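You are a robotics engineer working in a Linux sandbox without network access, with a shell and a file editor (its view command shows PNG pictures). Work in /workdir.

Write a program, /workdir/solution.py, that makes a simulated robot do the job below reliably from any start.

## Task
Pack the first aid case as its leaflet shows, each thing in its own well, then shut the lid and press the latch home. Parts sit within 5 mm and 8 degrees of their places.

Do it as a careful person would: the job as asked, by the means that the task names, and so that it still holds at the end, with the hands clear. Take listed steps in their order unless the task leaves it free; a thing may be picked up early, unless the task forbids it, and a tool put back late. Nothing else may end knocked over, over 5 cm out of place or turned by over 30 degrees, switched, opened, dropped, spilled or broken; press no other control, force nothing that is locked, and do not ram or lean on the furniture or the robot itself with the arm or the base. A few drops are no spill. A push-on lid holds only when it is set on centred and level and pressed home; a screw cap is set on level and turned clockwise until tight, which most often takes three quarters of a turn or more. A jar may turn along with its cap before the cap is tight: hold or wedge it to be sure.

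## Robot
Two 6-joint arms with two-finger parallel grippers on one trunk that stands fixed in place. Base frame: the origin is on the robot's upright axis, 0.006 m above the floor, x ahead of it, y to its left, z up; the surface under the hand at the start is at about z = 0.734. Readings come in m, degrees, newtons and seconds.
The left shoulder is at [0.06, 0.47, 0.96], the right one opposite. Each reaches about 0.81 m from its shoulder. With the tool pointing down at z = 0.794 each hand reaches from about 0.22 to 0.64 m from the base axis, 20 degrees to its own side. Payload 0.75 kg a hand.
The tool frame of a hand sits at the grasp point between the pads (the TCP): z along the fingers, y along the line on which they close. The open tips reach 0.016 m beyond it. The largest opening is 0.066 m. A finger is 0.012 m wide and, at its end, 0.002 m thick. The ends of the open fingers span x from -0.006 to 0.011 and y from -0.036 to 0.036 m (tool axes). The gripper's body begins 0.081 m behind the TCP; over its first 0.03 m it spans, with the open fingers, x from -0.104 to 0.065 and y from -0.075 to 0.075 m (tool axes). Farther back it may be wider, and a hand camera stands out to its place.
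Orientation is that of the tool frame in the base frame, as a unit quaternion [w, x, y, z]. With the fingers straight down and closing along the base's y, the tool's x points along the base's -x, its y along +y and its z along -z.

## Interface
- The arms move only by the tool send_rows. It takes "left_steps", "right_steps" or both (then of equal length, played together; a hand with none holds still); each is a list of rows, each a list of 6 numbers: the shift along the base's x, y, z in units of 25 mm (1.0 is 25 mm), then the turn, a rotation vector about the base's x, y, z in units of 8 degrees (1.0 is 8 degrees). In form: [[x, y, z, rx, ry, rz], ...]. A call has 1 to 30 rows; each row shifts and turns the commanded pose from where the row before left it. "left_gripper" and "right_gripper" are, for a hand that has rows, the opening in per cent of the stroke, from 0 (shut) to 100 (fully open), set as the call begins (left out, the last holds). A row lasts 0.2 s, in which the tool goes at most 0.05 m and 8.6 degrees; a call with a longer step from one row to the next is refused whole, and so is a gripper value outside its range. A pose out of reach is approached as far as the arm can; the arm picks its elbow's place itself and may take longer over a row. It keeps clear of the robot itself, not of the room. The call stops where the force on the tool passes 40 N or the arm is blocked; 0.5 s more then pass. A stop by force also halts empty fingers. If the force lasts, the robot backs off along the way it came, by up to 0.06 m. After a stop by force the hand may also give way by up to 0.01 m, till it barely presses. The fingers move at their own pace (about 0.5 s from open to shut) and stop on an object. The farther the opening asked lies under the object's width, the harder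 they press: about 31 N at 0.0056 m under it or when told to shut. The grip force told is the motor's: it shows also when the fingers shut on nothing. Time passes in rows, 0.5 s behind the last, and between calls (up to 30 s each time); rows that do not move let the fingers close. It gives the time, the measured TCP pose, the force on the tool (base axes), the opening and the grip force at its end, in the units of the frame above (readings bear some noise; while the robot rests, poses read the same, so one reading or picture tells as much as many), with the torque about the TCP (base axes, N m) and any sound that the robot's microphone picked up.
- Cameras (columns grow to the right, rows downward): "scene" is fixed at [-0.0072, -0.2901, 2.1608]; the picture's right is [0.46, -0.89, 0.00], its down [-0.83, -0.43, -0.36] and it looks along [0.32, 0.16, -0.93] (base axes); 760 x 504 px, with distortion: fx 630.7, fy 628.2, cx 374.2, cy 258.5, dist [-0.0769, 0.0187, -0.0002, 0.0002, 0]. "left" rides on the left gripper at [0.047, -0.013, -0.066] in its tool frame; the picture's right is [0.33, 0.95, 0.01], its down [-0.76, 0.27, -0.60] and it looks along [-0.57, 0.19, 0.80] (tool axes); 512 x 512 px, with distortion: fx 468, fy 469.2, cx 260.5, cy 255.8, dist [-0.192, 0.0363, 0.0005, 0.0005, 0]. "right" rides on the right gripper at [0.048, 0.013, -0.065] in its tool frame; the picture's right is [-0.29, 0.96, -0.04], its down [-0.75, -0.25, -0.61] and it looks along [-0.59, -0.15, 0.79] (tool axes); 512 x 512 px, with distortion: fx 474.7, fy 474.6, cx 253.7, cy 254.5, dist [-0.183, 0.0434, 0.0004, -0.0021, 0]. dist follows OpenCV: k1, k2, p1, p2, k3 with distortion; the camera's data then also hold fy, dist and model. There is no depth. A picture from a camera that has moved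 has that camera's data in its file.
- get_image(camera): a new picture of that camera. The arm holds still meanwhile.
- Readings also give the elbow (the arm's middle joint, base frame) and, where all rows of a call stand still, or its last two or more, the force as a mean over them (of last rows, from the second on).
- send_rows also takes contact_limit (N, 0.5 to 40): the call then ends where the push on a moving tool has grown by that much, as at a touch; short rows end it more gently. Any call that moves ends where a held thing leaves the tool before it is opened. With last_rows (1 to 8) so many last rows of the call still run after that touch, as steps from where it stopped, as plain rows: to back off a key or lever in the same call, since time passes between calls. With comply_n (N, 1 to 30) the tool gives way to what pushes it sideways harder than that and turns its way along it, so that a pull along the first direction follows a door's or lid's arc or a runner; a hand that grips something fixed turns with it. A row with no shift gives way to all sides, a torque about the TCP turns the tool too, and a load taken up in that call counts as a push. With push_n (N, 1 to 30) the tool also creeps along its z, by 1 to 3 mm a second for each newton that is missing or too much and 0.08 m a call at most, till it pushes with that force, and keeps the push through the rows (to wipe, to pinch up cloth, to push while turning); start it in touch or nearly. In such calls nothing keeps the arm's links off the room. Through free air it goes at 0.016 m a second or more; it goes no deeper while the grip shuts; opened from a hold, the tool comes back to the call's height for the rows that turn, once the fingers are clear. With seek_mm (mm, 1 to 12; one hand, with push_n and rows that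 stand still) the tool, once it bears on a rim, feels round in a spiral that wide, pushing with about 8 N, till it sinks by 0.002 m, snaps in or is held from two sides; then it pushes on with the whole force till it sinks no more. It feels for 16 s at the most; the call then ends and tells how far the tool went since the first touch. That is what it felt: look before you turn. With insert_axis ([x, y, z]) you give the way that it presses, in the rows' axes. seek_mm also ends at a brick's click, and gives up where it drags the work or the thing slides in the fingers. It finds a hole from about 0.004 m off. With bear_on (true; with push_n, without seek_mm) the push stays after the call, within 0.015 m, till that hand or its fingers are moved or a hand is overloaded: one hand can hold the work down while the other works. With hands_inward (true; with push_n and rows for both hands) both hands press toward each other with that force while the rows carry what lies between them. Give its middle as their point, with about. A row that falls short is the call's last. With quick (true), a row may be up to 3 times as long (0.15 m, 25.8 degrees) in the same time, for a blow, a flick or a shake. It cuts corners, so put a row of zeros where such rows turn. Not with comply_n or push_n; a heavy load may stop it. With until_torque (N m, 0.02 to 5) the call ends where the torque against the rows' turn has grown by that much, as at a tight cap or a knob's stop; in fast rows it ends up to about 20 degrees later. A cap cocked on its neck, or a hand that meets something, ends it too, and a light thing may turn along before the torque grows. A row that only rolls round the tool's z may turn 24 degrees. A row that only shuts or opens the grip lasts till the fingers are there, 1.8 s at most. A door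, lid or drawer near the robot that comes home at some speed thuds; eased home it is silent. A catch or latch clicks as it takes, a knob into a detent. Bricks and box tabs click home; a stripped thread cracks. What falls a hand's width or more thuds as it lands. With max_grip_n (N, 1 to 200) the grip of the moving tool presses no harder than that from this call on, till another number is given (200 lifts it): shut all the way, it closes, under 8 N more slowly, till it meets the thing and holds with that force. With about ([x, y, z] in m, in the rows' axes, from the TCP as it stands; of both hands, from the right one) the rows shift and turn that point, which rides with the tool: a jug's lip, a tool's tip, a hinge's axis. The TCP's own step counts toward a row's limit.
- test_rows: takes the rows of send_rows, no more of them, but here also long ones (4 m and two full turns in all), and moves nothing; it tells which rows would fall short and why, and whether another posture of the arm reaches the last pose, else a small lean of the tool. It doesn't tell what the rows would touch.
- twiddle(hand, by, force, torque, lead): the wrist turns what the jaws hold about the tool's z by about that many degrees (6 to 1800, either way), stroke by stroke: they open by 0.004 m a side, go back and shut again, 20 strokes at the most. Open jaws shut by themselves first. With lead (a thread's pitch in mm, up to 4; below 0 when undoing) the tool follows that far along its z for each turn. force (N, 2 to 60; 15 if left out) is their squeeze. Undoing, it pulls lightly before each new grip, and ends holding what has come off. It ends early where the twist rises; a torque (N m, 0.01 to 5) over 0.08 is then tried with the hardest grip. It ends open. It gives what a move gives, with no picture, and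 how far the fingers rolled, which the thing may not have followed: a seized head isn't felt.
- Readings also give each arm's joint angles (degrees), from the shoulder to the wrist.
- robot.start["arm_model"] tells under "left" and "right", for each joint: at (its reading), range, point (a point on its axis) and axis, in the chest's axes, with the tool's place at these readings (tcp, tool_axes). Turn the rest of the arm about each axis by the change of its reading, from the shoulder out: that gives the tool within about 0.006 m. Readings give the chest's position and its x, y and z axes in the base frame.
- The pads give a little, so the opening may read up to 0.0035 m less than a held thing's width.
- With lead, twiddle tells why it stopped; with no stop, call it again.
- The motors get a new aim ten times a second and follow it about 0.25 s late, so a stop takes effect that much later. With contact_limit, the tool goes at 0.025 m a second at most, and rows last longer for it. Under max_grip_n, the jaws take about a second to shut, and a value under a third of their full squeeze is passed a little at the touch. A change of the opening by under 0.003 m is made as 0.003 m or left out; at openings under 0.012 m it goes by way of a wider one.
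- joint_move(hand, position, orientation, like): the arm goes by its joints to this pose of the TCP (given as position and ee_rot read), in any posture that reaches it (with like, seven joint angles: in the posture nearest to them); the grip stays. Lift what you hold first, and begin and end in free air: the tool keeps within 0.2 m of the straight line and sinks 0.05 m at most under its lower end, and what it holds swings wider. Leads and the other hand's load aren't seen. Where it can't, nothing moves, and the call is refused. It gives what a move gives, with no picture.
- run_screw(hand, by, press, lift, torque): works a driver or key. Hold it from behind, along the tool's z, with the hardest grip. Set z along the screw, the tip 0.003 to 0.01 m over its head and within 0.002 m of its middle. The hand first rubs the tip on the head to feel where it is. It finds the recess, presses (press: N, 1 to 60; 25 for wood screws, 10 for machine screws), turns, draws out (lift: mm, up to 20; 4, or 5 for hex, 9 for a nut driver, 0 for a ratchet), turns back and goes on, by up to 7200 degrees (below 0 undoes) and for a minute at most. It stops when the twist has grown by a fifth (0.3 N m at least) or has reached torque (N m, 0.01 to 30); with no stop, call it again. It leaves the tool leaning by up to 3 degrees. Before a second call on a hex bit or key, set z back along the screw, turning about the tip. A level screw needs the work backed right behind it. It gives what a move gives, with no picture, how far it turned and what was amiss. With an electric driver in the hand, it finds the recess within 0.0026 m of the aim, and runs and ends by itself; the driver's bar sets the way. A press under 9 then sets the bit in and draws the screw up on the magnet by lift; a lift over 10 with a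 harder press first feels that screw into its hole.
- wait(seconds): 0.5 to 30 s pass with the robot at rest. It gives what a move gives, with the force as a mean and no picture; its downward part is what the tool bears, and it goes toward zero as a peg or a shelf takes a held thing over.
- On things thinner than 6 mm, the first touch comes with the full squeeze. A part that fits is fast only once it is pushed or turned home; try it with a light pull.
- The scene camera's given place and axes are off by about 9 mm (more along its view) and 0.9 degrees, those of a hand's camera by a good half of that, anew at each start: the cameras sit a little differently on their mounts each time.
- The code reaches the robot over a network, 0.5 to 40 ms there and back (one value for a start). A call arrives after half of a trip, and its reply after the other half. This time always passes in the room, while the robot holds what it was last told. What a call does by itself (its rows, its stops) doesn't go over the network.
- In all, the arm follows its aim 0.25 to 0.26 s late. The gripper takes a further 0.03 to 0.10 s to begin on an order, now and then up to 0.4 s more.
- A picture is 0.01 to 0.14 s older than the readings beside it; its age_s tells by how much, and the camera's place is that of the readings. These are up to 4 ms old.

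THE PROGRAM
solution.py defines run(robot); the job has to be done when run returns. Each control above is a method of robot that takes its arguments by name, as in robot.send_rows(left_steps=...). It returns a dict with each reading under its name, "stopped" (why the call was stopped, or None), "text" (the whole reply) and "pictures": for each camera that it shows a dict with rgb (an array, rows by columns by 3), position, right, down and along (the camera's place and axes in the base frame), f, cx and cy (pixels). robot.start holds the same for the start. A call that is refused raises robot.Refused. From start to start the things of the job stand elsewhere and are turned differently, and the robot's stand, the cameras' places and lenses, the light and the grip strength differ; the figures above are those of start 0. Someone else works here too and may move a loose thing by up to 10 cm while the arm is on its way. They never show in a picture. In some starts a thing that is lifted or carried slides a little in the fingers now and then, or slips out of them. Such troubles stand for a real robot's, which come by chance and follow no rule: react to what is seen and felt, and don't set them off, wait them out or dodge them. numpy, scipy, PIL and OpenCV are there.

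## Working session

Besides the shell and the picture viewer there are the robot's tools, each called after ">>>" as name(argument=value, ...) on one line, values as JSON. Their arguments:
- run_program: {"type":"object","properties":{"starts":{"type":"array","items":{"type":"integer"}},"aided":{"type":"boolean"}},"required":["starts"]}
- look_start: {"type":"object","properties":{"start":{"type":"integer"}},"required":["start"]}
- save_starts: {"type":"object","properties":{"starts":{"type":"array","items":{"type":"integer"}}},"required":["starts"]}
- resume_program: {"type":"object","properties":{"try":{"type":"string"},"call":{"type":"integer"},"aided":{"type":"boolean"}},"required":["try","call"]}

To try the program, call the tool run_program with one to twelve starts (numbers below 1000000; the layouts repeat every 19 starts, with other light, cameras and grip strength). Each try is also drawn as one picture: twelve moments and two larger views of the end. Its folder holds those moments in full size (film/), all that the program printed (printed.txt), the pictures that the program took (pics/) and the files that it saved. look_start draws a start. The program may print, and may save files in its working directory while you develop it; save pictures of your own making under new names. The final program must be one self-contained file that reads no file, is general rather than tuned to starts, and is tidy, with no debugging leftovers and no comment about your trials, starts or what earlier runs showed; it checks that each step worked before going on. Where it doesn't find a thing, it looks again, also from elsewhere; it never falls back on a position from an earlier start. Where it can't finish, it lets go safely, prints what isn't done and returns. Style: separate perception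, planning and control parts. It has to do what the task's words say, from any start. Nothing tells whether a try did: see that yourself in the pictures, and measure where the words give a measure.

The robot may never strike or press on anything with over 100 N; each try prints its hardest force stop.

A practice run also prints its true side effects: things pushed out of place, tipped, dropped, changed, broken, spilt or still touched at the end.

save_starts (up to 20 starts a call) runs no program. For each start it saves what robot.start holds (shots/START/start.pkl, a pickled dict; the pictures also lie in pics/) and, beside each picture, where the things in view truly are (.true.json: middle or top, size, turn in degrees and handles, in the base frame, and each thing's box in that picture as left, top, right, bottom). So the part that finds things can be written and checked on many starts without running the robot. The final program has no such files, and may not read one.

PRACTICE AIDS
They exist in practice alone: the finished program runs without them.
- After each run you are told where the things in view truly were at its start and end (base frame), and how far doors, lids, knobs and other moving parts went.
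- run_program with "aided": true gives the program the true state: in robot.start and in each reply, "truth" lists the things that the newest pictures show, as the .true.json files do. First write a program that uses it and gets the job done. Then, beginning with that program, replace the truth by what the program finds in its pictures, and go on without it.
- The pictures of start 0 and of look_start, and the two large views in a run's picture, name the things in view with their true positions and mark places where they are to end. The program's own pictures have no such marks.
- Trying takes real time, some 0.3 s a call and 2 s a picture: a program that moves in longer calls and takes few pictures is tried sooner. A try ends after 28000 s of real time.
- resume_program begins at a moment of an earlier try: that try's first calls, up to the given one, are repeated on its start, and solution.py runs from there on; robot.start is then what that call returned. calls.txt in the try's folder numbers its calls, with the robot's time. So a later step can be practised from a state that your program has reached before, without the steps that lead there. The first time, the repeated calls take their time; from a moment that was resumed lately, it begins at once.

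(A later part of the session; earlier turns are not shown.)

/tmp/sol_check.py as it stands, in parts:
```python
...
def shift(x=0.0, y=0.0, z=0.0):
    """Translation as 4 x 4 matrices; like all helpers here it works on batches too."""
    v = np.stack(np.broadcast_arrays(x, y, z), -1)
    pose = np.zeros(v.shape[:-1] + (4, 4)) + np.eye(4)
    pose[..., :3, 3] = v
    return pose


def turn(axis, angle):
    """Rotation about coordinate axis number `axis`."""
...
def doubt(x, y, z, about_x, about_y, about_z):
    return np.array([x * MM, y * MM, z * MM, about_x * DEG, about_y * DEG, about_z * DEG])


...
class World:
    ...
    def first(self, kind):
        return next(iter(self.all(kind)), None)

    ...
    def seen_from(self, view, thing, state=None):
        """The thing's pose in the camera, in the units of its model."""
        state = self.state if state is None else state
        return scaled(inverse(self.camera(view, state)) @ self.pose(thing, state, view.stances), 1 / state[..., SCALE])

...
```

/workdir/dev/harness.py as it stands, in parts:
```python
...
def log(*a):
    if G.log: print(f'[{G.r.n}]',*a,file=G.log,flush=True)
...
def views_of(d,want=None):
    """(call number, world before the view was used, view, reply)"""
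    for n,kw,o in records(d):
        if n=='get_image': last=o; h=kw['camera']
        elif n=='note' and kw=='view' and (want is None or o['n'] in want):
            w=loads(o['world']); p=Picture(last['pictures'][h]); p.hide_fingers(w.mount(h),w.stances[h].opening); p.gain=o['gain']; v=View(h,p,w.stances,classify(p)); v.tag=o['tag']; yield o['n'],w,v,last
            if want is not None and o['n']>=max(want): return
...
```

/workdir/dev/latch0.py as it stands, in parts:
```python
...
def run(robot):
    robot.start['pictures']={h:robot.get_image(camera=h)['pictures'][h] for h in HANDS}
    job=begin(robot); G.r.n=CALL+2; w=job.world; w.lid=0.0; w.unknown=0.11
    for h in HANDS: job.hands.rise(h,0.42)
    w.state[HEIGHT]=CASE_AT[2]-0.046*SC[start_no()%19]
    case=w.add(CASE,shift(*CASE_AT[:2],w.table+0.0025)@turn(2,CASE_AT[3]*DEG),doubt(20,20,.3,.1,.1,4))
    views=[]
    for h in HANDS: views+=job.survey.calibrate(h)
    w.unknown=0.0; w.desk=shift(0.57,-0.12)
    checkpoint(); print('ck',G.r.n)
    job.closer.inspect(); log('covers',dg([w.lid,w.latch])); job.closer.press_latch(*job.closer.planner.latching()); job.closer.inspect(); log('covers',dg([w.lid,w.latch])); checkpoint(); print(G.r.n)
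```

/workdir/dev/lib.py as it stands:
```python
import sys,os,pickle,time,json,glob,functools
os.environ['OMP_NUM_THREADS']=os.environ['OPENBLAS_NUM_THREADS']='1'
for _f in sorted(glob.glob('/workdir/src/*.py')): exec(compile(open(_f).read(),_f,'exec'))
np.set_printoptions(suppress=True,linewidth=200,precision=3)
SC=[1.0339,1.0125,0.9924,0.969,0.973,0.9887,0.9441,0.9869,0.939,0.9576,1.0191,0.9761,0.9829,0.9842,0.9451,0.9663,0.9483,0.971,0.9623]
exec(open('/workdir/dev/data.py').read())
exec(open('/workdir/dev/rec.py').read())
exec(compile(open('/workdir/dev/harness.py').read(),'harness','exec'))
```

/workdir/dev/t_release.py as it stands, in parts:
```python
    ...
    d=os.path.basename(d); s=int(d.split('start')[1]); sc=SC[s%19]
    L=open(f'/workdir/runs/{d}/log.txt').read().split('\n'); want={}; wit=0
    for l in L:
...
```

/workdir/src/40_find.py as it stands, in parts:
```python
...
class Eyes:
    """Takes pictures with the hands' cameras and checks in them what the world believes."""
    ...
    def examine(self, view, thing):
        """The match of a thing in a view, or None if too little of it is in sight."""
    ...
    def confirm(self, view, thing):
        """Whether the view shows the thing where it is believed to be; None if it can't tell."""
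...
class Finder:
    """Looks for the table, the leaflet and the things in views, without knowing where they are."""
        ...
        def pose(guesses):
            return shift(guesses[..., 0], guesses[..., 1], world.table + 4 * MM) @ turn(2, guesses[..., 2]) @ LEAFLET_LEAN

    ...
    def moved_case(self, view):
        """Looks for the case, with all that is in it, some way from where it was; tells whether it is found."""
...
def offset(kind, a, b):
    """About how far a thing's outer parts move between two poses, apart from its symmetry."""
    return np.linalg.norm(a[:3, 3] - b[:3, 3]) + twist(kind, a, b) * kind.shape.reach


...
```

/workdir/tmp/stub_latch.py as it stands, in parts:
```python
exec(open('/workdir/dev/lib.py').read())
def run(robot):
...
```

```bash
cd /workdir; cat > tmp/t2.py <<'E'
exec(open('/workdir/dev/lib.py').read())
rng=np.random.default_rng(1)
for d in sys.argv[1:]:
    L=list(open(f'runs/{d}/log.txt')); f=lambda s:[int(l.split(']')[0][1:]) for l in L if s in l and 'PIC' in l]
    ks=f('calibrate')[1::5]; out=[]
    for n,w,v,o in views_of(d,ks):
        E=Eyes(None,w); F=Finder(w,E); c=w.first(CASE); m=E.examine(v,c); E.confirm(v,c); P=w.pose(c); S=w.seen_from(v,c)
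        w.put(c,P@shift(*rng.uniform(-.07,.07,2))@turn(2,rng.uniform(-.5,.5)),doubt(1,1,.3,.1,.1,1)); t=time.time()
        r=F.moved_case(v)
        out.append(f"{n} {m and round(m.score,2)} {r} world {1e3*offset(CASE,P,w.pose(c)):.1f} cam {1e3*offset(CASE,S,w.seen_from(v,c)):.1f}")
    print(d,' | '.join(out),round(time.time()-t))
E
timeout 550 python3 tmp/t2.py 065_start5700 065_start5701 065_start5702; grep -n "moved_case" src/*.py
```

```text
065_start5700 12 0.64 True world 26.6 cam 0.3 | 25 0.53 True world 7.9 cam 0.2 16
065_start5701 25 0.62 True world 30.2 cam 0.3 | 37 0.67 True world 3.7 cam 0.2 15
065_start5702 11 0.65 True world 22.5 cam 0.5 | 24 0.64 True world 8.2 cam 0.2 14
src/40_find.py:396:    def moved_case(self, view):
src/70_job.py:194:        if not any(map(self.finder.moved_case, self.look_around(self.world.points(case), 0.45))):
```

```bash
cd /workdir; for s in 7608 7609 7604 7612 7601; do echo == $s; cat runs/077_start$s/printed.txt | head -40; ls runs/077_start$s/pics | wc -l; done
```

```text
== 7608
Setback: the red balm pot is not where it should be.
Setback: the red balm pot is not where it should be.
Setback: the red balm pot is not where it should be.
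Setback: the red balm pot is not where it should be.
Setback: the red balm pot is not where it should be.
Setback: the red balm pot is not where it should be.
Setback: no hand can get at the next piece of work.
The case is packed, shut and latched.
822
== 7609
Setback: the red balm pot sits askew.
Setback: no hand can get at the next piece of work.
Setback: the red balm pot is not where it should be.
Setback: the short crepe bandage is not where it should be.
The case is packed, shut and latched.
478
== 7604
Setback: the long crepe bandage sits badly in the fingers.
Setback: the red balm pot is not where it should be.
The case is packed, shut and latched.
416
== 7612
Setback: the long crepe bandage sits badly in the fingers.
The case is packed, shut and latched.
452
== 7601
Setback: the plaster tape reel is not where it should be.
The case is packed, shut and latched.
328
```

```bash
cd /workdir; cat dev/lastpics.py; ls runs/077_start7608; head -5 runs/077_start7608/calls.txt | cut -c1-200; wc -l runs/077_start7608/calls.txt; ls runs/077_start7608/pics | head; cat tmp/t_replay.py
```

```text
# lastpics.py DIR from to  (indices into the sorted pictures) -> tmp/show.png
import sys,glob,cv2,numpy as np,os
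ims=[]; a=sys.argv[1:]; size=int(os.environ.get('S',250)); cols=int(os.environ.get('C',6))
for d,i,j in zip(a[::3],a[1::3],a[2::3]):
    fs=sorted([f for f in glob.glob(f'runs/{d}/pics/*.png') if 'scene' not in f],key=lambda f:int(os.path.basename(f).split('_')[0]))
    for k in list(range(len(fs)))[int(i):int(j) or None]:
        im=cv2.resize(cv2.imread(fs[k]),(size,size),interpolation=cv2.INTER_AREA); cv2.putText(im,f'{d[-4:]} #{k} '+os.path.basename(fs[k])[:-4],(3,12),0,.4,(0,0,255)); ims.append(im)
ims+=[0*ims[0]]*(-len(ims)%cols)
cv2.imwrite('tmp/show.png',np.vstack([np.hstack(ims[i:i+cols]) for i in range(0,len(ims),cols)]))
calls.txt
film
film.png
pics
printed.txt
solution.py
1 3.7 s send_rows
2 6.1 s send_rows
3 9.2 s send_rows
4 11.9 s send_rows
5 17.0 s send_rows
1278 runs/077_start7608/calls.txt
000_left.json
000_left.png
000_right.json
000_right.png
000_scene.json
000_scene.png
011_left.json
011_left.png
013_left.json
013_left.png
src=open('/workdir/dev/lib.py').read().replace('/workdir/src/','/workdir/tmp/src_064/')
exec(src)
D='064_start5718'
start=[o for n,kw,o in itertools.islice(records('065_start5718'),1)][0]
fs=sorted([f for f in glob.glob(f'runs/{D}/pics/*.png') if 'scene' not in f],key=lambda f:int(os.path.basename(f).split('_')[0]))[2:]
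class R:
    Refused=KeyError
    def __init__(s): s.start=start; s.k=0; s.n=0
    def note(s,*a): pass
    def get_image(s,camera):
        f=fs[s.k]; s.k+=1; hand=f[:-4].split('_')[-1]; assert hand==camera,(f,camera); s.n=os.path.basename(f)[:3]
        d=json.load(open(f[:-3]+'json')); d['rgb']=cv2.imread(f)[...,::-1].copy()
        tool=read_camera(d)@inverse(w.mounts[hand]); q=solve_joints(hand,tool); log('jump',mm((tool-tool_pose(hand,w.stances[hand].q))[:3,3]))
        st=w.stances[hand]; w.stances={**w.stances,hand:Stance(q,st.sense,st.opening)}
        return {'pictures':{hand:d}}
def follow(s,legs,*a,**k):
    for leg in legs:
        w.move(s.hand,leg[-1]-w.zero(s.hand)-w.state[DRIFT[s.hand]],w.stances[s.hand].opening)
def grip(s,o,squeeze=None):
    if squeeze: o=job.packer.widths[s.hand]
    s.gripped=o if squeeze else None; w.move(s.hand,w.stances[s.hand].q,min(o,STROKE)); return o
Arm.follow=follow; Arm.grip=grip; Arm.presses=lambda s:True
def look_at(s,hand,*a,**k):
    f=fs[r.k]; h=f[:-4].split('_')[-1]; d=json.load(open(f[:-3]+'json'))
    if sys._getframe(1).f_code.co_name=='witness': log('WOULD WITNESS'); return None
    q=solve_joints(h,read_camera(d)@inverse(w.mounts[h])); w.move(h,q,STROKE); w.move(other_hand(h),PARKED*MIRROR[other_hand(h)],STROKE)
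    log('look',hand,h,sys._getframe(1).f_code.co_name)
    return s.eyes.take(h)
Hands.look_at=look_at
r=R(); G.r=r; G.r.truth=None; G.log=open('tmp/replay.txt','w'); install(); checkpoint=lambda:None
job=G.job=Job(r); w=job.world
@hook(Packer,'let_go')
def _(old,s,m,seat):
    if m.thing.kind is PURPLE_CARTON:
        H=inverse(w.holder_pose(seat)); log('REL',mm((H@w.pose(m.thing)-H@w.seat_pose(seat))[:3,3]),st6(w.in_hand(m.thing)),mm(w.pose(w.first(CASE))[:3,3]),dg(w.zero('left')),mm(w.state[MOUNT['left']][:3])); raise SystemExit
    return old(s,m,seat)
@hook(Packer,'lower')
def _(old,s,*a): old(s,*a); return True
@hook(Packer,'pick')
def _(old,s,m):
    if m.thing.kind is PURPLE_CARTON: open('tmp/replay_w.pkl','wb').write(dumps((w,m,job.packer.eyes.gains)))
    old(s,m)
job.work()
```

```bash
cd /workdir; cat src/70_job.py
```

```text
PARKED = np.array([14, -20, 85, 0, 110, 0]) * DEG
ON_TABLE, NUDGED = doubt(4, 4, 0.4, 0.3, 0.3, 6), doubt(6, 6, 0.5, 0.2, 0.2, 2)
ASKEW, TUMBLED = doubt(4, 4, 5, 5, 5, 5), doubt(5, 5, 5, 10, 10, 10)
IN_GRIP, CANTED, SLIPPED = doubt(1.5, 0.6, 1.5, 2, 3, 2), doubt(2, 1, 2, 3, 5, 3), doubt(5, 0.5, 5, 1.5, 8, 1.5)


class Hands:
    """Moves the two arms about and looks at things with them."""

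    def __init__(self, robot, world, motion, eyes):
        self.world, self.motion, self.eyes = world, motion, eyes
        self.arms = {}
        for hand in HANDS:
            self.arms[hand] = Arm(robot, world, hand, self.arms)

    def grip(self, hand, opening, squeeze=None):
        return self.arms[hand].grip(opening, squeeze)

    def slide(self, hand, tool, pace=0.02, **options):
        self.arms[hand].follow([self.motion.line(hand, self.world.tool(hand), tool)], pace, **options)

    def settle(self, hand, tool, within):
        """Go to a pose and correct what the joints' friction leaves over."""
        side, overshot = np.zeros(3), False
        for attempt in range(5):
            miss = self.world.tool(hand)[:3, 3] - tool[:3, 3]
            if np.linalg.norm(miss * [1, 1, 0.4]) < within:
                break
            if miss @ side > 8 * MM or (attempt and np.linalg.norm(miss[:2]) > 8 * MM):
                raise Setback("something is in the hand's way")
            overshot = overshot or miss @ side < -3.5 * MM
            side = Z if overshot else unit(miss)
            if overshot:  # it would swing to and fro, so from now on it comes from above
                self.slide(hand, shift(z=max(miss[2], 7 * MM)) @ tool, 0.01, learning=0.0)
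            self.slide(hand, tool, 0.01, learning=0.9 if overshot else 0.6)

    def go(self, hand, q):
        route = self.motion.route(hand, q)
        if route is None:
            raise Setback("no free way for the arm")
        self.arms[hand].follow([via[None] for via in route])

    def way_out(self, hand, tool, without=(), least=0.03, grazes=(1,)):
        body, obstacles = Body.now(self.world, hand), Obstacles.around(self.world, without)
        for graze in grazes:
            if (pose := self.motion.way_out(body, obstacles, tool, least, graze * MM)) is not None:
                return pose
        raise Setback("no room for the hand")

    def back_off(self, hand, tool, without=()):
        return shift(*self.motion.back_off(Body.now(self.world, hand), Obstacles.around(self.world, without), tool))

    def withdraw(self, hand, without=()):
        self.slide(hand, self.way_out(hand, self.world.tool(hand), without, 0.02, (1, 3, 8, 20, 100)), 0.012)

    def park(self, hand):
        if travel(self.world.joints(hand), PARKED * MIRROR[hand]) > 0.05:
            self.go(hand, PARKED * MIRROR[hand])

    def rise(self, hand, height=0.16):
        """Go straight up as far as there is room, to pass over whatever may stand near, and park."""
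        world = self.world
        tools = shift(z=np.arange(0, world.table + height - world.tool(hand)[2, 3], 0.01)) @ world.tool(hand)
        q = solve_joints(hand, tools)
        gap = Obstacles.around(world, arm=other_hand(hand)).clearance(Body.now(world, hand), q)
        clear = (gap >= np.minimum(gap[:1], 0.01)) & np.isfinite(self.motion.strain(hand, q)) & (travel(q, q[:1]) < 0.35)
        if clear[:3].sum() == 3:
            self.slide(hand, tools[np.logical_and.accumulate(clear)][-1])
        self.park(hand)

    def look_at(self, hand, points, distance, least=0.0, **preferences):
        """A view of the points from a good place, or None if the hand can get to none."""
        if not self.world.load(hand) and self.world.stances[hand].opening < STROKE - 4 * MM:
            self.grip(hand, STROKE)
        for q, share in self.motion.viewpoints(hand, points, distance, **preferences)[:5]:
            if share > least and self.motion.route(hand, q):
                self.go(hand, q)
                return self.eyes.take(hand)
        return None

    def look_with_either(self, hand, points, distance, **preferences):
        """A view by this hand or, failing that, by the other."""
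        for seer in (hand, other_hand(hand)):
            self.park(other_hand(seer))
            if view := self.look_at(seer, points, distance, **preferences):
                return view
        return None


class Survey:
    """Finds out where everything is, and how the arms err."""

    def __init__(self, world, hands, eyes, finder):
        self.world, self.hands, self.eyes, self.finder = world, hands, eyes, finder

    def take_stock(self):
        """Find whatever has not been found yet or has gone astray."""
        world = self.world
        views = [] if world.leaflet else self.begin()
        for thing in [thing for thing in world.things if thing.astray]:
            for hand in HANDS:
                self.hands.rise(hand)
            (self.find_case_again if thing.kind is CASE else self.find_again)(thing)
        self.search(views)
        world.unknown = 0.0

    def begin(self):
        """Find the case, the table and the leaflet; gives the views taken on the way."""
        world, views = self.world, []
        world.things = []
        for hand in HANDS:
            self.hands.rise(hand, 0.42)
        area = np.mgrid[0.27:0.8:0.035, -0.78:0.6:0.035, 0:1].reshape(3, -1).T + (world.table + 0.015) * Z
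        for y, hand in itertools.product((0, -0.2, 0.2, -0.4, 0.4), HANDS):
            self.hands.park(other_hand(hand))
            patch = area[np.linalg.norm(area[:, :2] - area[:, :2].mean(0) - (0, y), axis=1) < 0.25]
            if view := self.hands.look_at(hand, patch, 0.45, effort=0.05):
                views.append(view)
                if self.finder.things([CASE], [view], doubt(10, 10, 0.3, 0.1, 0.1, 5)):
                    break
        else:
            raise Setback("the case is nowhere to be seen", 10)
        world.loosen(world.first(CASE), doubt(40, 40, 0, 0, 0, 6))
        self.eyes.confirm(view, world.first(CASE))
        for hand in (view.hand, other_hand(view.hand)):
            views += self.calibrate(hand)
        list(self.sweep(area, views, 0.45, 8))
        self.finder.desk(views)
        self.finder.leaflet(views)
        world.unknown = 0.125
        return views

    def calibrate(self, hand):
        """Look at the case with the wrist turned in many ways."""
        case, views, good = self.world.first(CASE), [], 0
        for roll in (0, 70, 140, -70, -140, -30, 30, 100, -100):
            near = np.array([45, 0, 70, 0, 90, roll]) * DEG * MIRROR[hand]
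            view = self.hands.look_at(hand, self.world.points(case), 0.38, near=near, effort=1.0)
            if view:
                views.append(view)
                good += bool(self.eyes.confirm(view, case))
            if good == 5:
                break
        self.hands.park(hand)
        return views

    def sweep(self, area, views, distance, most):
        """Adds views, and yields them, till nearly all free points of the area are seen twice."""
        world = self.world
        if world.first(CASE):
            local = carry(scaled(inverse(world.within(CASE, np.eye(4))), 1), area)
            area = area[(block_distance(local - CASE_BULK.middle, CASE_BULK.blocks[0, 3:]) > 0.01) | (local[:, 2] > 0.04)]
        seen = sum((self.eyes.in_sight(view, area) for view in views), np.zeros(len(area)))
        for _ in range(most):
            wanted = np.vstack([area[seen < 2], area[seen < 1]])
            if len(wanted) < 0.03 * len(area) + 1:
                break
            left = wanted[:, 1] > -0.03
            hand = HANDS[int(left.mean() < 0.5)]
            self.hands.park(other_hand(hand))
            view = self.hands.look_at(hand, wanted[left == (hand == "left")], distance, effort=0.05)
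            if view:
                views.append(view)
                seen += self.eyes.in_sight(view, area)
                yield view

    def search(self, views):
        """Find all that is missing on the table, and make sure of each thing by a closer look."""
        world = self.world
        area = carry(shift(z=world.table + 0.015) @ world.desk, np.mgrid[-0.33:0.25:0.03, -0.58:0.59:0.03, 0:1].reshape(3, -1).T)
        area, case = area[world.over_desk(area)], world.pose(world.first(CASE))
        behind_lid = carry(case, np.mgrid[-0.12:0.13:0.03, 0.13:0.21:0.035, 0.01:0.06:0.04].reshape(3, -1).T)
        for distance in (0.42, 0.38, 0.33, 0.28):
            if world.missing():
                views = views or [*self.sweep(area, [], distance, 10), *self.look_around(behind_lid, 0.3)]
                self.make_sure(self.finder.things(world.missing(), views, ON_TABLE))
                views.clear()
            if world.missing() and distance < 0.35:
                self.find_fallen(case[:3, 3])
        if world.missing():
            raise Setback("not found: " + ", ".join(kind.name for kind in world.missing()), 7)

    def look_around(self, points, distance):
        """Yields views of the points from four different sides."""
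        places = []
        for hand in sorted(2 * HANDS):
            self.hands.park(other_hand(hand))
            if view := self.hands.look_at(hand, points, distance, unlike=places):
                places.append(self.world.camera(view)[:3, 3])
                yield view

    def find_case_again(self, case):
        self.world.unknown = 0.3
        if not any(map(self.finder.moved_case, self.look_around(self.world.points(case), 0.45))):
            raise Setback("the case is nowhere to be seen", 10)
        case.astray, self.world.unknown = False, 0.125

    def find_again(self, thing):
        """Look for a thing around where it was; if that fails, it counts as missing."""
        world, kind = self.world, thing.kind
        place, contents = world.pose(thing)[:3, 3] * [1, 1, 0], world.contents(thing)
        world.things = [other for other in world.things if other is not thing and other not in contents]
        around = np.mgrid[-0.12:0.13:0.03, -0.12:0.13:0.03, 0:1].reshape(3, -1).T
        around = around[np.linalg.norm(around, axis=1) < 0.135] + place + (world.table + 0.015) * Z
        world.unknown = 0.125
        self.make_sure(map(self.study, self.finder.things([kind], list(self.sweep(around, [], 0.32, 4)), ON_TABLE)))
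        if kind in world.missing():
            self.find_fallen(place)
        for other in contents:
            other.holder = world.first(kind) if other.holder is thing else other.holder
        world.things += contents * bool(world.first(kind))

    def find_fallen(self, place):
        """Look near a place for missing things that lie in or on others."""
        world, case = self.world, self.world.first(CASE)
        points = np.mgrid[-0.09:0.1:0.03, -0.09:0.1:0.03, 0:1].reshape(3, -1).T + (*place[:2], world.table + 0.08)
        views = []
        for view in self.look_around(points, 0.28):
            self.eyes.confirm(view, case)
            views.append(view)
        self.make_sure(map(self.study, self.finder.things(world.missing(), views, TUMBLED, place)))
        for thing, seat in itertools.product(world.things, SEATS):
            if seat.kind is thing.kind and not thing.seat and seat.takes(world.pose(thing), world.seat_pose(seat)):
                world.put(thing, world.pose(thing), doubt(*seat.play), world.first(seat.holder))
                thing.seat = seat

    def study(self, thing):
        """A thing that has fallen may lean on others: see from all sides whether such a pose fits clearly better."""
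        world = self.world
        if views := list(self.look_around(world.points(thing), 0.25)):
            believed = inverse(world.frame(None)) @ world.pose(thing)
            mark, pose = self.eyes.best_fit(views, thing, believed, TUMBLED)
            if mark > max(1.18 * self.eyes.suppose(views, thing, believed, ON_TABLE)[0], 0.35):
                world.put(thing, world.frame(None) @ pose, TUMBLED / 3)
        return thing

    def make_sure(self, things):
        world, waiting = self.world, sorted(things, key=lambda thing: self.world.pose(thing)[1, 3])
        doubted = []
        while waiting:
            first = waiting[0]
            place = world.pose(first)[:3, 3]
            group = [thing for thing in waiting
                     if np.linalg.norm(world.pose(thing)[:3, 3] - place) < 0.15 and first not in doubted]
            hand = HANDS[int(place[1] < 0)]
            self.hands.park(other_hand(hand))
            view = self.hands.look_at(hand, np.vstack([world.points(thing, most=20) for thing in group + [first]]), 0.26)
            if view:
                self.eyes.confirm(view, world.first(CASE))
                for thing in [thing for thing in waiting if self.eyes.certain(view, thing)]:
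                    waiting.remove(thing)
                    if thing.kind.prints and not self.read_print(thing, view) and thing.kind is WHITE_CARTON:
                        world.things.remove(thing)
            if first in waiting and first in doubted:
                waiting.remove(first)
                world.things.remove(first)
            doubted.append(first)

    def read_print(self, thing, view):
        """Find by its print which way up a carton is, as its outline doesn't show that; tells whether any print shows."""
        world, twins = self.world, thing.kind.lookalikes
        marks = 0.05 * (world.pose(thing) @ twins)[:, 2, 2]
        for view in itertools.chain([view], self.look_around(world.points(thing), 0.22)):
            if (match := self.eyes.examine(view, thing)) and match.score > 0.3:
                marks += [self.eyes.legibility(view, thing, match.pose @ twin) for twin in twins]
            if np.diff(np.sort(marks))[-1] > 0.25:
                break
        twin = twins[marks.argmax()]
        heights = np.abs([thing.anchor[2, :3], (thing.anchor @ twin)[2, :3]]) @ thing.kind.shape.half
        thing.anchor = shift(z=heights[1] - heights[0]) @ thing.anchor @ twin
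        return marks.max() > 0.2


class Packer:
    """Carries out single moves of things."""

    def __init__(self, world, hands, eyes, planner):
        self.world, self.hands, self.eyes, self.planner = world, hands, eyes, planner
        self.widths = dict.fromkeys(HANDS, 0.0)  # of what each hand gripped last

    def review(self, view, thing):
        """Check the case and the loose things in a view; tells whether `thing` is where it should be."""
        world, case = self.world, self.world.first(CASE)
        world.loosen(case, self.eyes.has_moved(view, case, NUDGED) * NUDGED)
        others = [other for other in world.things if other is not thing and (other.holder is None or other.kind is TRAY)]
        for other in others:
            self.eyes.confirm(view, other)
        return self.eyes.confirm(view, thing)

    def straddle(self, move, within=1.3 * MM):
        """Bring the open jaws around a thing, looking at it from afar and once more from close by."""
        world, hands, hand, thing = self.world, self.hands, move.hand, move.thing
< truncated lines 293-297 >
...planned @ move.grip), effort=1.0, slant=(0, 60))
        if view and self.review(view, thing) is False:
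            raise lost(thing)
        obstacles = Obstacles.around(world, [thing, *move.nudged] if move.width > 0.01 else [])
        plays = np.array([12] if move.nudged else [24, 18, 12]) * MM
        plays = plays if np.allclose(move.grip, move.held) else np.array([STROKE])
        hands.grip(hand, hands.motion.opening(hand, obstacles, world.pose(thing) @ move.grip, move.width + plays))
        back = hands.back_off(hand, world.pose(thing) @ move.grip, move.nudged)
        hands.go(hand, solve_joints(hand, hands.way_out(hand, back @ world.pose(thing) @ move.grip, move.nudged, 0.02)))
        hands.slide(hand, back @ world.pose(thing) @ move.grip, 0.012, learning=0.7)
        if self.review(self.eyes.take(hand), thing) is False:
            raise lost(thing)
        tool = world.pose(thing) @ move.grip
        tips = [carry(tool, finger_points(side, world.stances[hand].opening, [16])) for side in (-1, 1)]
        hands.settle(hand, shift(z=max(world.table + 3 * MM - np.array(tips)[..., 2].min(), 0)) @ tool, within)
        self.widths[hand] = move.width

    def seize(self, move, squeeze):
        self.straddle(move)
        kind = move.thing.kind
        width = self.hands.grip(move.hand, move.width - kind.pinch, squeeze)
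        self.widths[move.hand] = max(width, move.width)
        if not max(move.width - (27 if kind.soft else 20) * MM, MM) < width < move.width + 8 * MM:
            raise Setback(f"the grip on the {kind.name} failed")

    def centre(self, move, thing):
        """Pinch a thing lightly in its well and shift it to the middle."""
        hands, hand = self.hands, move.hand
        self.straddle(move, 0.6 * MM)
        middle = self.world.pose(thing.holder) @ move.held
        hands.grip(hand, move.width - 4 * MM, thing.kind.squeeze)
        try:
            hands.settle(hand, middle, 0.9 * MM)
        finally:
            hands.grip(hand, move.width)  # any wider, and the fingers could wedge in the well
            hands.slide(hand, shift(z=8 * MM) @ middle, 0.006, learning=0.0)
        hands.grip(hand, STROKE)
        hands.withdraw(hand)
        self.world.put(thing, self.world.seat_pose(move.goal), doubt(*move.goal.play), thing.holder)
        self.verify(move)

    def pick(self, move):
        world, hand, thing = self.world, move.hand, move.thing
        thing.tried += (world.pose(thing) @ move.grip,)
        self.seize(move, thing.kind.squeeze)
        slip = to_step(inverse(world.tool(hand)) @ world.pose(thing) @ move.held) * [1, 0, 1, 0, 1, 0]
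        world.put(thing, world.tool(hand) @ to_pose(slip) @ inverse(move.held), IN_GRIP * (1 + thing.kind.soft), hand)
        thing.seat, thing.tried = None, ()

    def slide_case(self, move):
        world, hands, hand, case = self.world, self.hands, move.hand, move.thing
        self.seize(move, 15.0 if move.width > WEDGED else CASE.squeeze)  # a hard grip aslant would tip it
        grip, before = inverse(world.pose(case)) @ world.tool(hand), world.pose(case)
        try:
            hands.slide(hand, shift(z=-MM) @ move.goal @ shift(z=(before - move.goal)[2, 3]) @ grip, 0.008, learning=0.0)
        finally:
            hands.grip(hand, move.width + PICK_PLAY)
            step = to_step(inverse(before) @ world.tool(hand) @ inverse(grip)) * [1, 1, 0, 0, 0, 1]
            world.put(case, before @ to_pose(step), doubt(7, 7, 0.3, 0.1, 0.1, 7))
        hands.slide(hand, hands.back_off(hand, world.tool(hand)) @ world.tool(hand), 0.012)
        hands.withdraw(hand)

    def canted(self, view, thing):
        """Whether a view suggests that a held thing has turned in the jaws; if so, its pose is doubted."""
        suspect = not thing.kind.soft and self.eyes.has_moved(view, thing, CANTED)
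        self.world.loosen(thing, suspect * CANTED)
        return suspect

    def inspect_load(self, hand):
        """Measure with the hand's own camera how the held thing sits in the fingers."""
        world, arm, thing = self.world, self.hands.arms[hand], self.world.load(hand)
        view = self.eyes.take(hand)
        world.loosen(thing, doubt(0.7, 0.2, 0.7, 0.4, 1.5, 0.4))
        canted = self.canted(view, thing)
        if seen := self.review(view, thing):
            world.loosen(thing, (canted or thing.kind is TRAY) * CANTED / 2)
        else:
            world.loosen(thing, SLIPPED)
            if seen := self.eyes.confirm(view, thing):
                world.loosen(thing, SLIPPED)
        if not seen and thing.kind.dented:  # pinched too lightly for the jaws to tell whether it is still there
            arm.grip(0.0, thing.kind.squeeze)
            if arm.holds():
                world.squeezed.add(thing.kind)
        if not arm.holds() or not (seen or arm.presses()):
            world.put(thing, world.pose(thing), ON_TABLE)
            raise lost(thing)

    def witness(self, hand, seat, enough):
        """Let the other hand look at the held thing from the side, till its foot's place is known well enough."""
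        world, thing, holder = self.world, self.world.load(hand), self.world.first(seat.holder)
        foot = np.r_[inverse(world.pose(thing))[:3, 2] * -seat.kind.rests[seat.rest][2, 3], 1]
        world.loosen(thing, thing.kind.soft * doubt(1, 1, 1, 2, 2, 1))
        for _ in range(1 + 2 * thing.kind.soft):
            spread = world.uncertainty(
                lambda state: (inverse(world.pose(holder, state)) @ world.pose(thing, state) @ foot)[:, :2])
            sizes, axes = np.linalg.eigh(spread)
            if np.sqrt(sizes[1]) < enough:
                break
            points = np.vstack([world.points(thing, most=50), world.points(world.first(CASE), most=15)])
            arc = np.arange(0, 181, 30)[:, None] * DEG
            blind = points.mean(0) + np.cos(arc) * (world.pose(holder)[:3, :2] @ axes[:, 1]) + np.sin(arc) * Z
            view = self.hands.look_at(other_hand(hand), points, 0.22, 0.1, slant=(25, 80), rises=(-0.05, 0.0, 0.05),
                                      effort=0.05, unlike=blind)
            if view:
                self.canted(view, thing)
                if self.review(view, thing) is False:
                    world.loosen(thing, 2 * IN_GRIP)
                    self.eyes.confirm(view, thing)

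    def measure_load(self, hand, seat):
        """Tells how far the held thing turns out to have shifted in the fingers."""
        thing = self.world.load(hand)
        before = self.world.in_hand(thing)
        self.inspect_load(hand)
        if seat and thing.kind.prints:  # the holding hand sees a carton's sides too flatly to be sure how it leans
            self.world.loosen(thing, doubt(0, 0.5, 0, 2.5, 0, 2))
            self.witness(hand, seat, 0.0)
        elif seat:
            self.witness(hand, seat, 2.5 * MM)
        return offset(thing.kind, before, self.world.in_hand(thing))

    def place(self, move):
        world, hands, hand, thing, goal = self.world, self.hands, move.hand, move.thing, move.goal
        seat = goal if isinstance(goal, Seat) else None

        def holder():
            return world.holder_pose(seat) if seat else shift(z=world.table)

        def aim(lift):
            return shift(z=lift) @ holder() @ target @ inverse(world.in_hand(thing))

        hands.withdraw(hand, move.nudged)
        self.inspect_load(hand)
        for attempt in range(5):
            pose = self.planner.placing(thing, move.width, goal)
            if pose is None:
                raise Setback(f"the {thing.kind.name} sits badly in the fingers")
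            target, lift = inverse(holder()) @ pose, 0.012
            if seat:
                bottom = world.points(thing, world.seat_pose(seat))[:, 2].min()
                lift = max(bottom + seat.depth * MM * world.scale - world.points(thing, pose)[:, 2].min() + 0.006, 0.0)
            hands.park(other_hand(hand))
            hands.go(hand, solve_joints(hand, hands.way_out(hand, aim(lift), least=0.02)))
            if self.measure_load(hand, seat) > 3 * MM and attempt < 2:
                continue
            hands.park(other_hand(hand))
            entry = world.tool(hand)[:3, 3] - aim(lift)[:3, 3]
            for part in (0.8, 0.3, 0.0)[int(np.linalg.norm(entry) < 0.05):]:
                hands.slide(hand, shift(*part * entry * [part, part, 1]) @ aim(lift), 0.012, learning=0.7)
            if seat:
                self.inspect_load(hand)
                self.witness(hand, seat, (0.45 + 0.2 * seat.play[0]) * MM)
            if hands.motion.reaches(hand, np.array([aim(lift), aim(0.0)])):
                hands.settle(hand, aim(lift), (0.8 if seat else 5) * MM)
                if self.lower(hand, aim, lift, holder()[:3, 0] * (seat.sidestep * MM if seat else 0)):
                    break
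                hands.slide(hand, aim(lift), 0.01)
            hands.park(other_hand(hand))
            hands.withdraw(hand)
        else:
            raise Setback(f"the {thing.kind.name} won't go in")
        self.let_go(move, seat)

    def lower(self, hand, aim, lift, sidestep):
        """Lower the held thing by stages; tells whether it went all the way."""
        height = (lift - 0.02 + 2 * np.linalg.norm(sidestep)) * (lift > 0.028)
        self.hands.slide(hand, aim(height), 0.006, learning=0.0)
        self.inspect_load(hand)
        if self.world.tool(hand)[2, 3] - aim(height)[2, 3] > max(0.4 * (lift - height), 5 * MM):
            return False
        if sidestep.any():
            self.hands.slide(hand, shift(*sidestep) @ aim(height), 0.006, learning=0.0)
        if height:
            self.hands.slide(hand, shift(*sidestep / 2) @ aim(0.0), 0.008, learning=0.0)
        return not height or self.world.tool(hand)[2, 3] - aim(0.0)[2, 3] < 7 * MM

    def let_go(self, move, seat):
        world, hands, hand, thing = self.world, self.hands, move.hand, move.thing
        pose = world.pose(thing)
        obstacles, openings = Obstacles.around(world), move.width + thing.kind.release + np.array([11, 7, 3, 0]) * MM
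        opening = hands.grip(hand, hands.motion.opening(hand, obstacles, world.tool(hand), openings))
        ideal = (world.seat_pose(seat) if seat else move.goal) @ thing.kind.symmetry
        ideal = ideal[np.argmin(np.linalg.norm(ideal - pose, axis=(1, 2)))]
        world.put(thing, ideal, doubt(2.5, 2.5, 2.5, 3, 3, 3) if seat else ON_TABLE, seat and world.first(seat.holder))
        if opening < move.width + 3 * MM:
            hands.slide(hand, shift(z=0.01) @ world.tool(hand), 0.006, learning=0.0)
            hands.grip(hand, hands.motion.opening(hand, obstacles, world.tool(hand), openings + 4 * MM))
        hands.park(other_hand(hand))
        hands.slide(hand, hands.back_off(hand, world.tool(hand)) @ world.tool(hand), 0.012)
        hands.withdraw(hand)

    def verify(self, move):
        thing = move.thing
        for _ in range(2):
            view = self.hands.look_with_either(move.hand, self.world.points(thing), 0.15 + 1.5 * thing.kind.shape.reach)
            if view and self.review(view, thing):
                return
        raise lost(thing)

    def verify_seat(self, hand, thing, seat):
        """Weigh, in one view or more, whether the thing sits in its seat or askew."""
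        world, views = self.world, []
        ideal, thing.seat = scaled(seat.pose, world.scale), None
        for _ in range(3):
            view = self.hands.look_with_either(hand, world.points(thing), 0.14 + 1.5 * thing.kind.shape.reach, slant=(10, 45),
                                               unlike=[world.camera(view)[:3, 3] for view in views])
            if not view:
                break
            views.append(view)
            related = self.review(view, thing.holder) or len(views) > 1
            seated, _ = self.eyes.suppose(views, thing, ideal, doubt(*seat.play))
            free, pose = self.eyes.suppose(views, thing, ideal, ASKEW)
            rival = self.eyes.best_fit(views, thing, shift(z=7 * MM) @ ideal, ASKEW)
            allowance = 0.8 if seat.takes(pose, ideal) or len(views) > 1 else 1
            if related and seated > max(seat.proof, allowance * free, 0.72 * rival[0]):
                world.put(thing, world.seat_pose(seat), doubt(*seat.play), thing.holder)
                self.eyes.confirm(view, thing)
                thing.seat = seat
                return
        if not views:
            raise lost(thing)
        free, pose = rival if rival[0] > 1.15 * free else (free, pose)
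        close = seat.takes(pose, ideal)
        if free < (0.8 * seat.proof if close else 0.35):
            raise lost(thing)
        world.put(thing, world.holder_pose(seat) @ pose, doubt(1, 1, 1, 1, 1, 1), thing.holder)
        if not close:
            raise Setback(f"the {thing.kind.name} sits askew")
        thing.seat = seat

    def free(self, hand):
        """After a setback: put down what the hand holds, and bring it out into the open."""
        world, hands, thing = self.world, self.hands, self.world.load(hand)
        width = self.widths[hand]
        if thing:
            self.inspect_load(hand)
            for rests in (thing.kind.rests[:1], thing.kind.rests):
                spots = self.planner.spots(thing, Obstacles.around(world), rests)
                goal = self.planner.placing(thing, width, spots) if len(spots) else None
                if goal is not None:
                    move = Move(thing, hand, None, None, width, goal, 0.0)
                    self.place(move)
                    return self.verify(move)
            raise Setback(f"there is no place to put the {thing.kind.name} down")
        astray = [thing for thing in world.things if thing.astray and thing.kind is not CASE]
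        obstacles = Obstacles.around(world, astray)
        if hands.arms[hand].gripped is not None:
            hands.grip(hand, hands.motion.opening(hand, obstacles, world.tool(hand), width + np.array([16, 12, 8]) * MM))
        if obstacles.clearance(Body.now(world, hand), world.joints(hand)[None])[0] < 0.015:
            hands.withdraw(hand, astray)

    def abandon(self, hand):
        """The last resort: lower the held thing till it touches something, and let go of it there."""
        world, hands, thing, above = self.world, self.hands, self.world.load(hand), self.world.tool(hand)
        with suppress(Setback):
            hands.slide(hand, shift(z=world.table - world.points(thing)[:, 2].min()) @ above,
                        0.005, learning=0.0, contact_limit=20)
        hands.grip(hand, self.widths[hand] + 16 * MM)
        world.put(thing, world.pose(thing), TUMBLED)
        hands.slide(hand, above)

    def carry_out(self, move):
        if move.thing.kind is CASE:
            self.slide_case(move)
        else:
            self.pick(move)
            self.place(move)
        if isinstance(move.goal, Seat):
            self.verify_seat(move.hand, move.thing, move.goal)
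        else:
            self.verify(move)
```

```bash
cd /workdir; cat src/*.py > solution.py; cp solution.py tmp/solution_v4.py; awk 'length>130' src/*.py; python3 -c "import ast;ast.parse(open('solution.py').read())"; cat src/90_run.py
```

```text
PATIENCE, MOST_MOVES = 25, 70  # how many setbacks the job puts up with, and how many moves of things


class Job:
    def __init__(self, robot):
        self.world = world = World(robot.start)
        eyes, motion = Eyes(robot, world), MotionPlanner(world)
        finder, closing = Finder(world, eyes), ClosingPlanner(world, motion)
        self.planner = PackingPlanner(world, motion)
        self.case_planner = CasePlanner(world, self.planner, closing)
        self.hands = Hands(robot, world, motion, eyes)
        self.survey = Survey(world, self.hands, eyes, finder)
        self.packer = Packer(world, self.hands, eyes, self.planner)
        self.closer = Closer(world, self.hands, eyes, finder, closing)
        self.arrangements = 2  # how often the case may still be slid before the packing begins
        self.moves_made, self.centred, self.closed = 0, False, False
        self.troubles = (Setback, robot.Refused, ArithmeticError, LookupError, ValueError)

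    def carry_out(self, moves):
        for move in moves:
            if self.moves_made == MOST_MOVES:
                raise Setback("the work gets no further", PATIENCE)
            self.moves_made += 1
            self.packer.carry_out(move)

    def make_room(self, urgent):
        moves = self.case_planner.moves(urgent)
        if not moves:
            for thing in self.world.loose():  # perhaps it doesn't lie as believed
                thing.astray = any(seat in urgent and seat.kind is thing.kind for seat in SEATS)
            raise Setback("no hand can get at the next piece of work", 4)
        self.carry_out(moves)

    def work(self):
        """Put right what a setback has left, and do the rest of the job."""
        for hand in HANDS:
            self.packer.free(hand)
        self.survey.take_stock()
        while self.arrangements:
            moves = self.case_planner.moves()
            self.carry_out(moves)
            self.arrangements = (self.arrangements - 1) * bool(moves)
        while not all(self.world.filled(seat) for seat in SEATS):
            if move := self.planner.packing_move() or self.planner.freeing_move():
                self.carry_out([move])
            else:
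                self.make_room(self.planner.pairs())
        if not self.centred:
            self.centred = True
            for thing in self.world.contents(self.world.first(CASE)):
                if move := self.planner.centring_move(thing):
                    self.packer.centre(move, thing)
        while not self.closed:
            self.closed = self.closer.close()
            if not self.closed:
                self.make_room([LID])
        for hand in HANDS:
            self.hands.park(hand)

    def give_up(self):
        """Put down what the hands hold, clear them and tell what is left."""
        for attempt, hand in itertools.product(range(4), HANDS):
            with suppress(*self.troubles):
                if attempt > 1 and self.world.load(hand):
                    self.packer.abandon(hand)
                self.packer.free(hand)
                self.hands.park(hand)
        left = [f"packing the {seat.kind.name}" for seat in SEATS if not self.world.filled(seat)]
        left += ["shutting the lid"] * bool(self.world.lid > 4 * DEG) + ["pressing the latch home"] * (not self.closed)
        print(f"Not done: {', '.join(left) or 'parking the hands'}.")


def run(robot):
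    job, patience = Job(robot), PATIENCE
    while patience > 0:
        try:
            job.work()
            print("The case is packed, shut and latched.")
            return
        except job.troubles as trouble:
            patience -= trouble.gravity if isinstance(trouble, Setback) else 4
            print(f"Setback: {trouble}.")
    job.give_up()
```

View /workdir/runs/077_start7608/film.png

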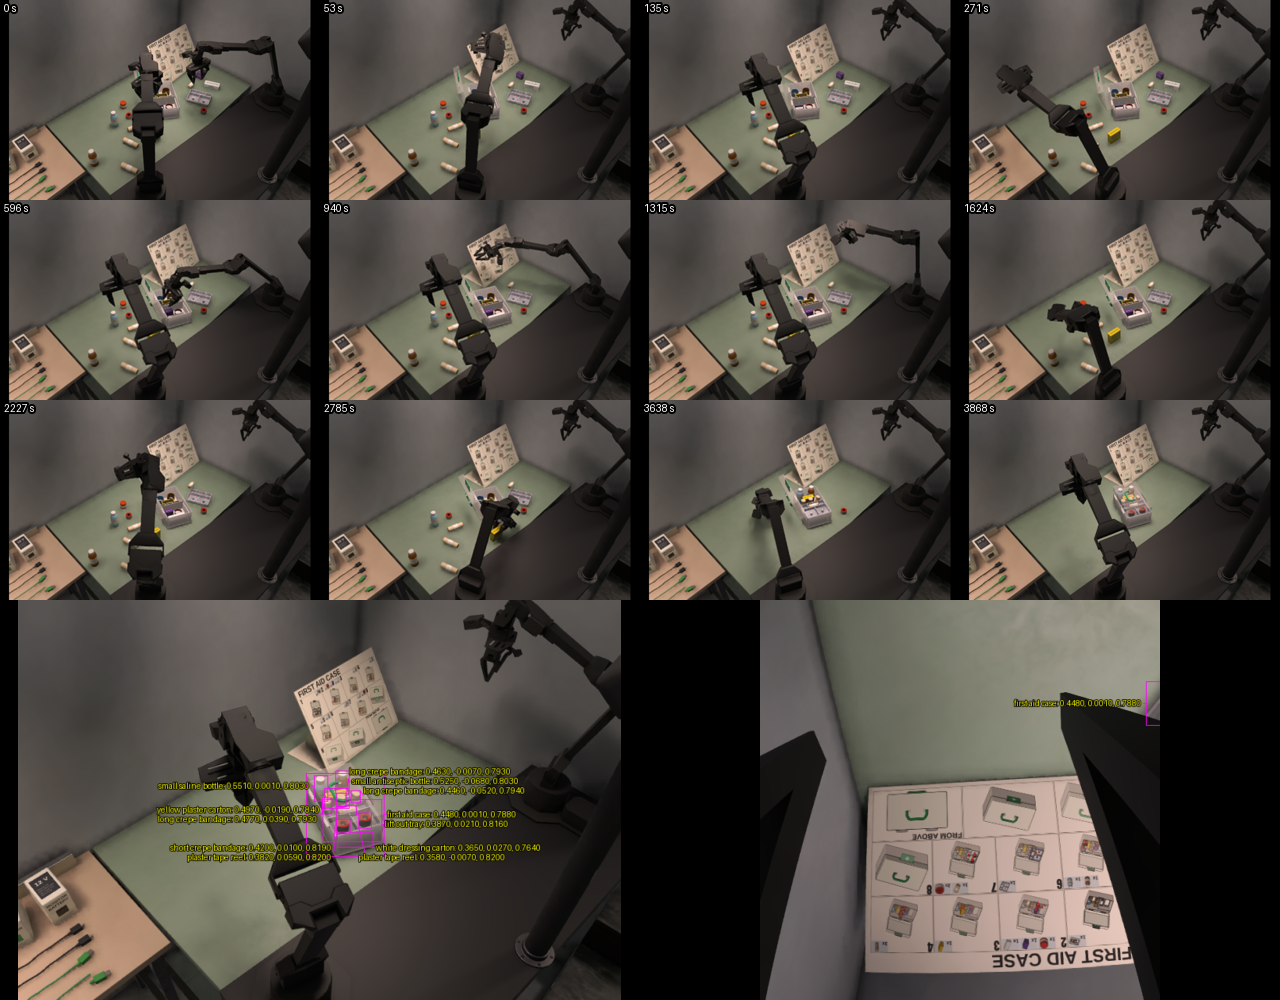

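```bash
cd /workdir; S=160 C=10 python3 dev/lastpics.py 077_start7608 90 170
```

```text
(no output)
```

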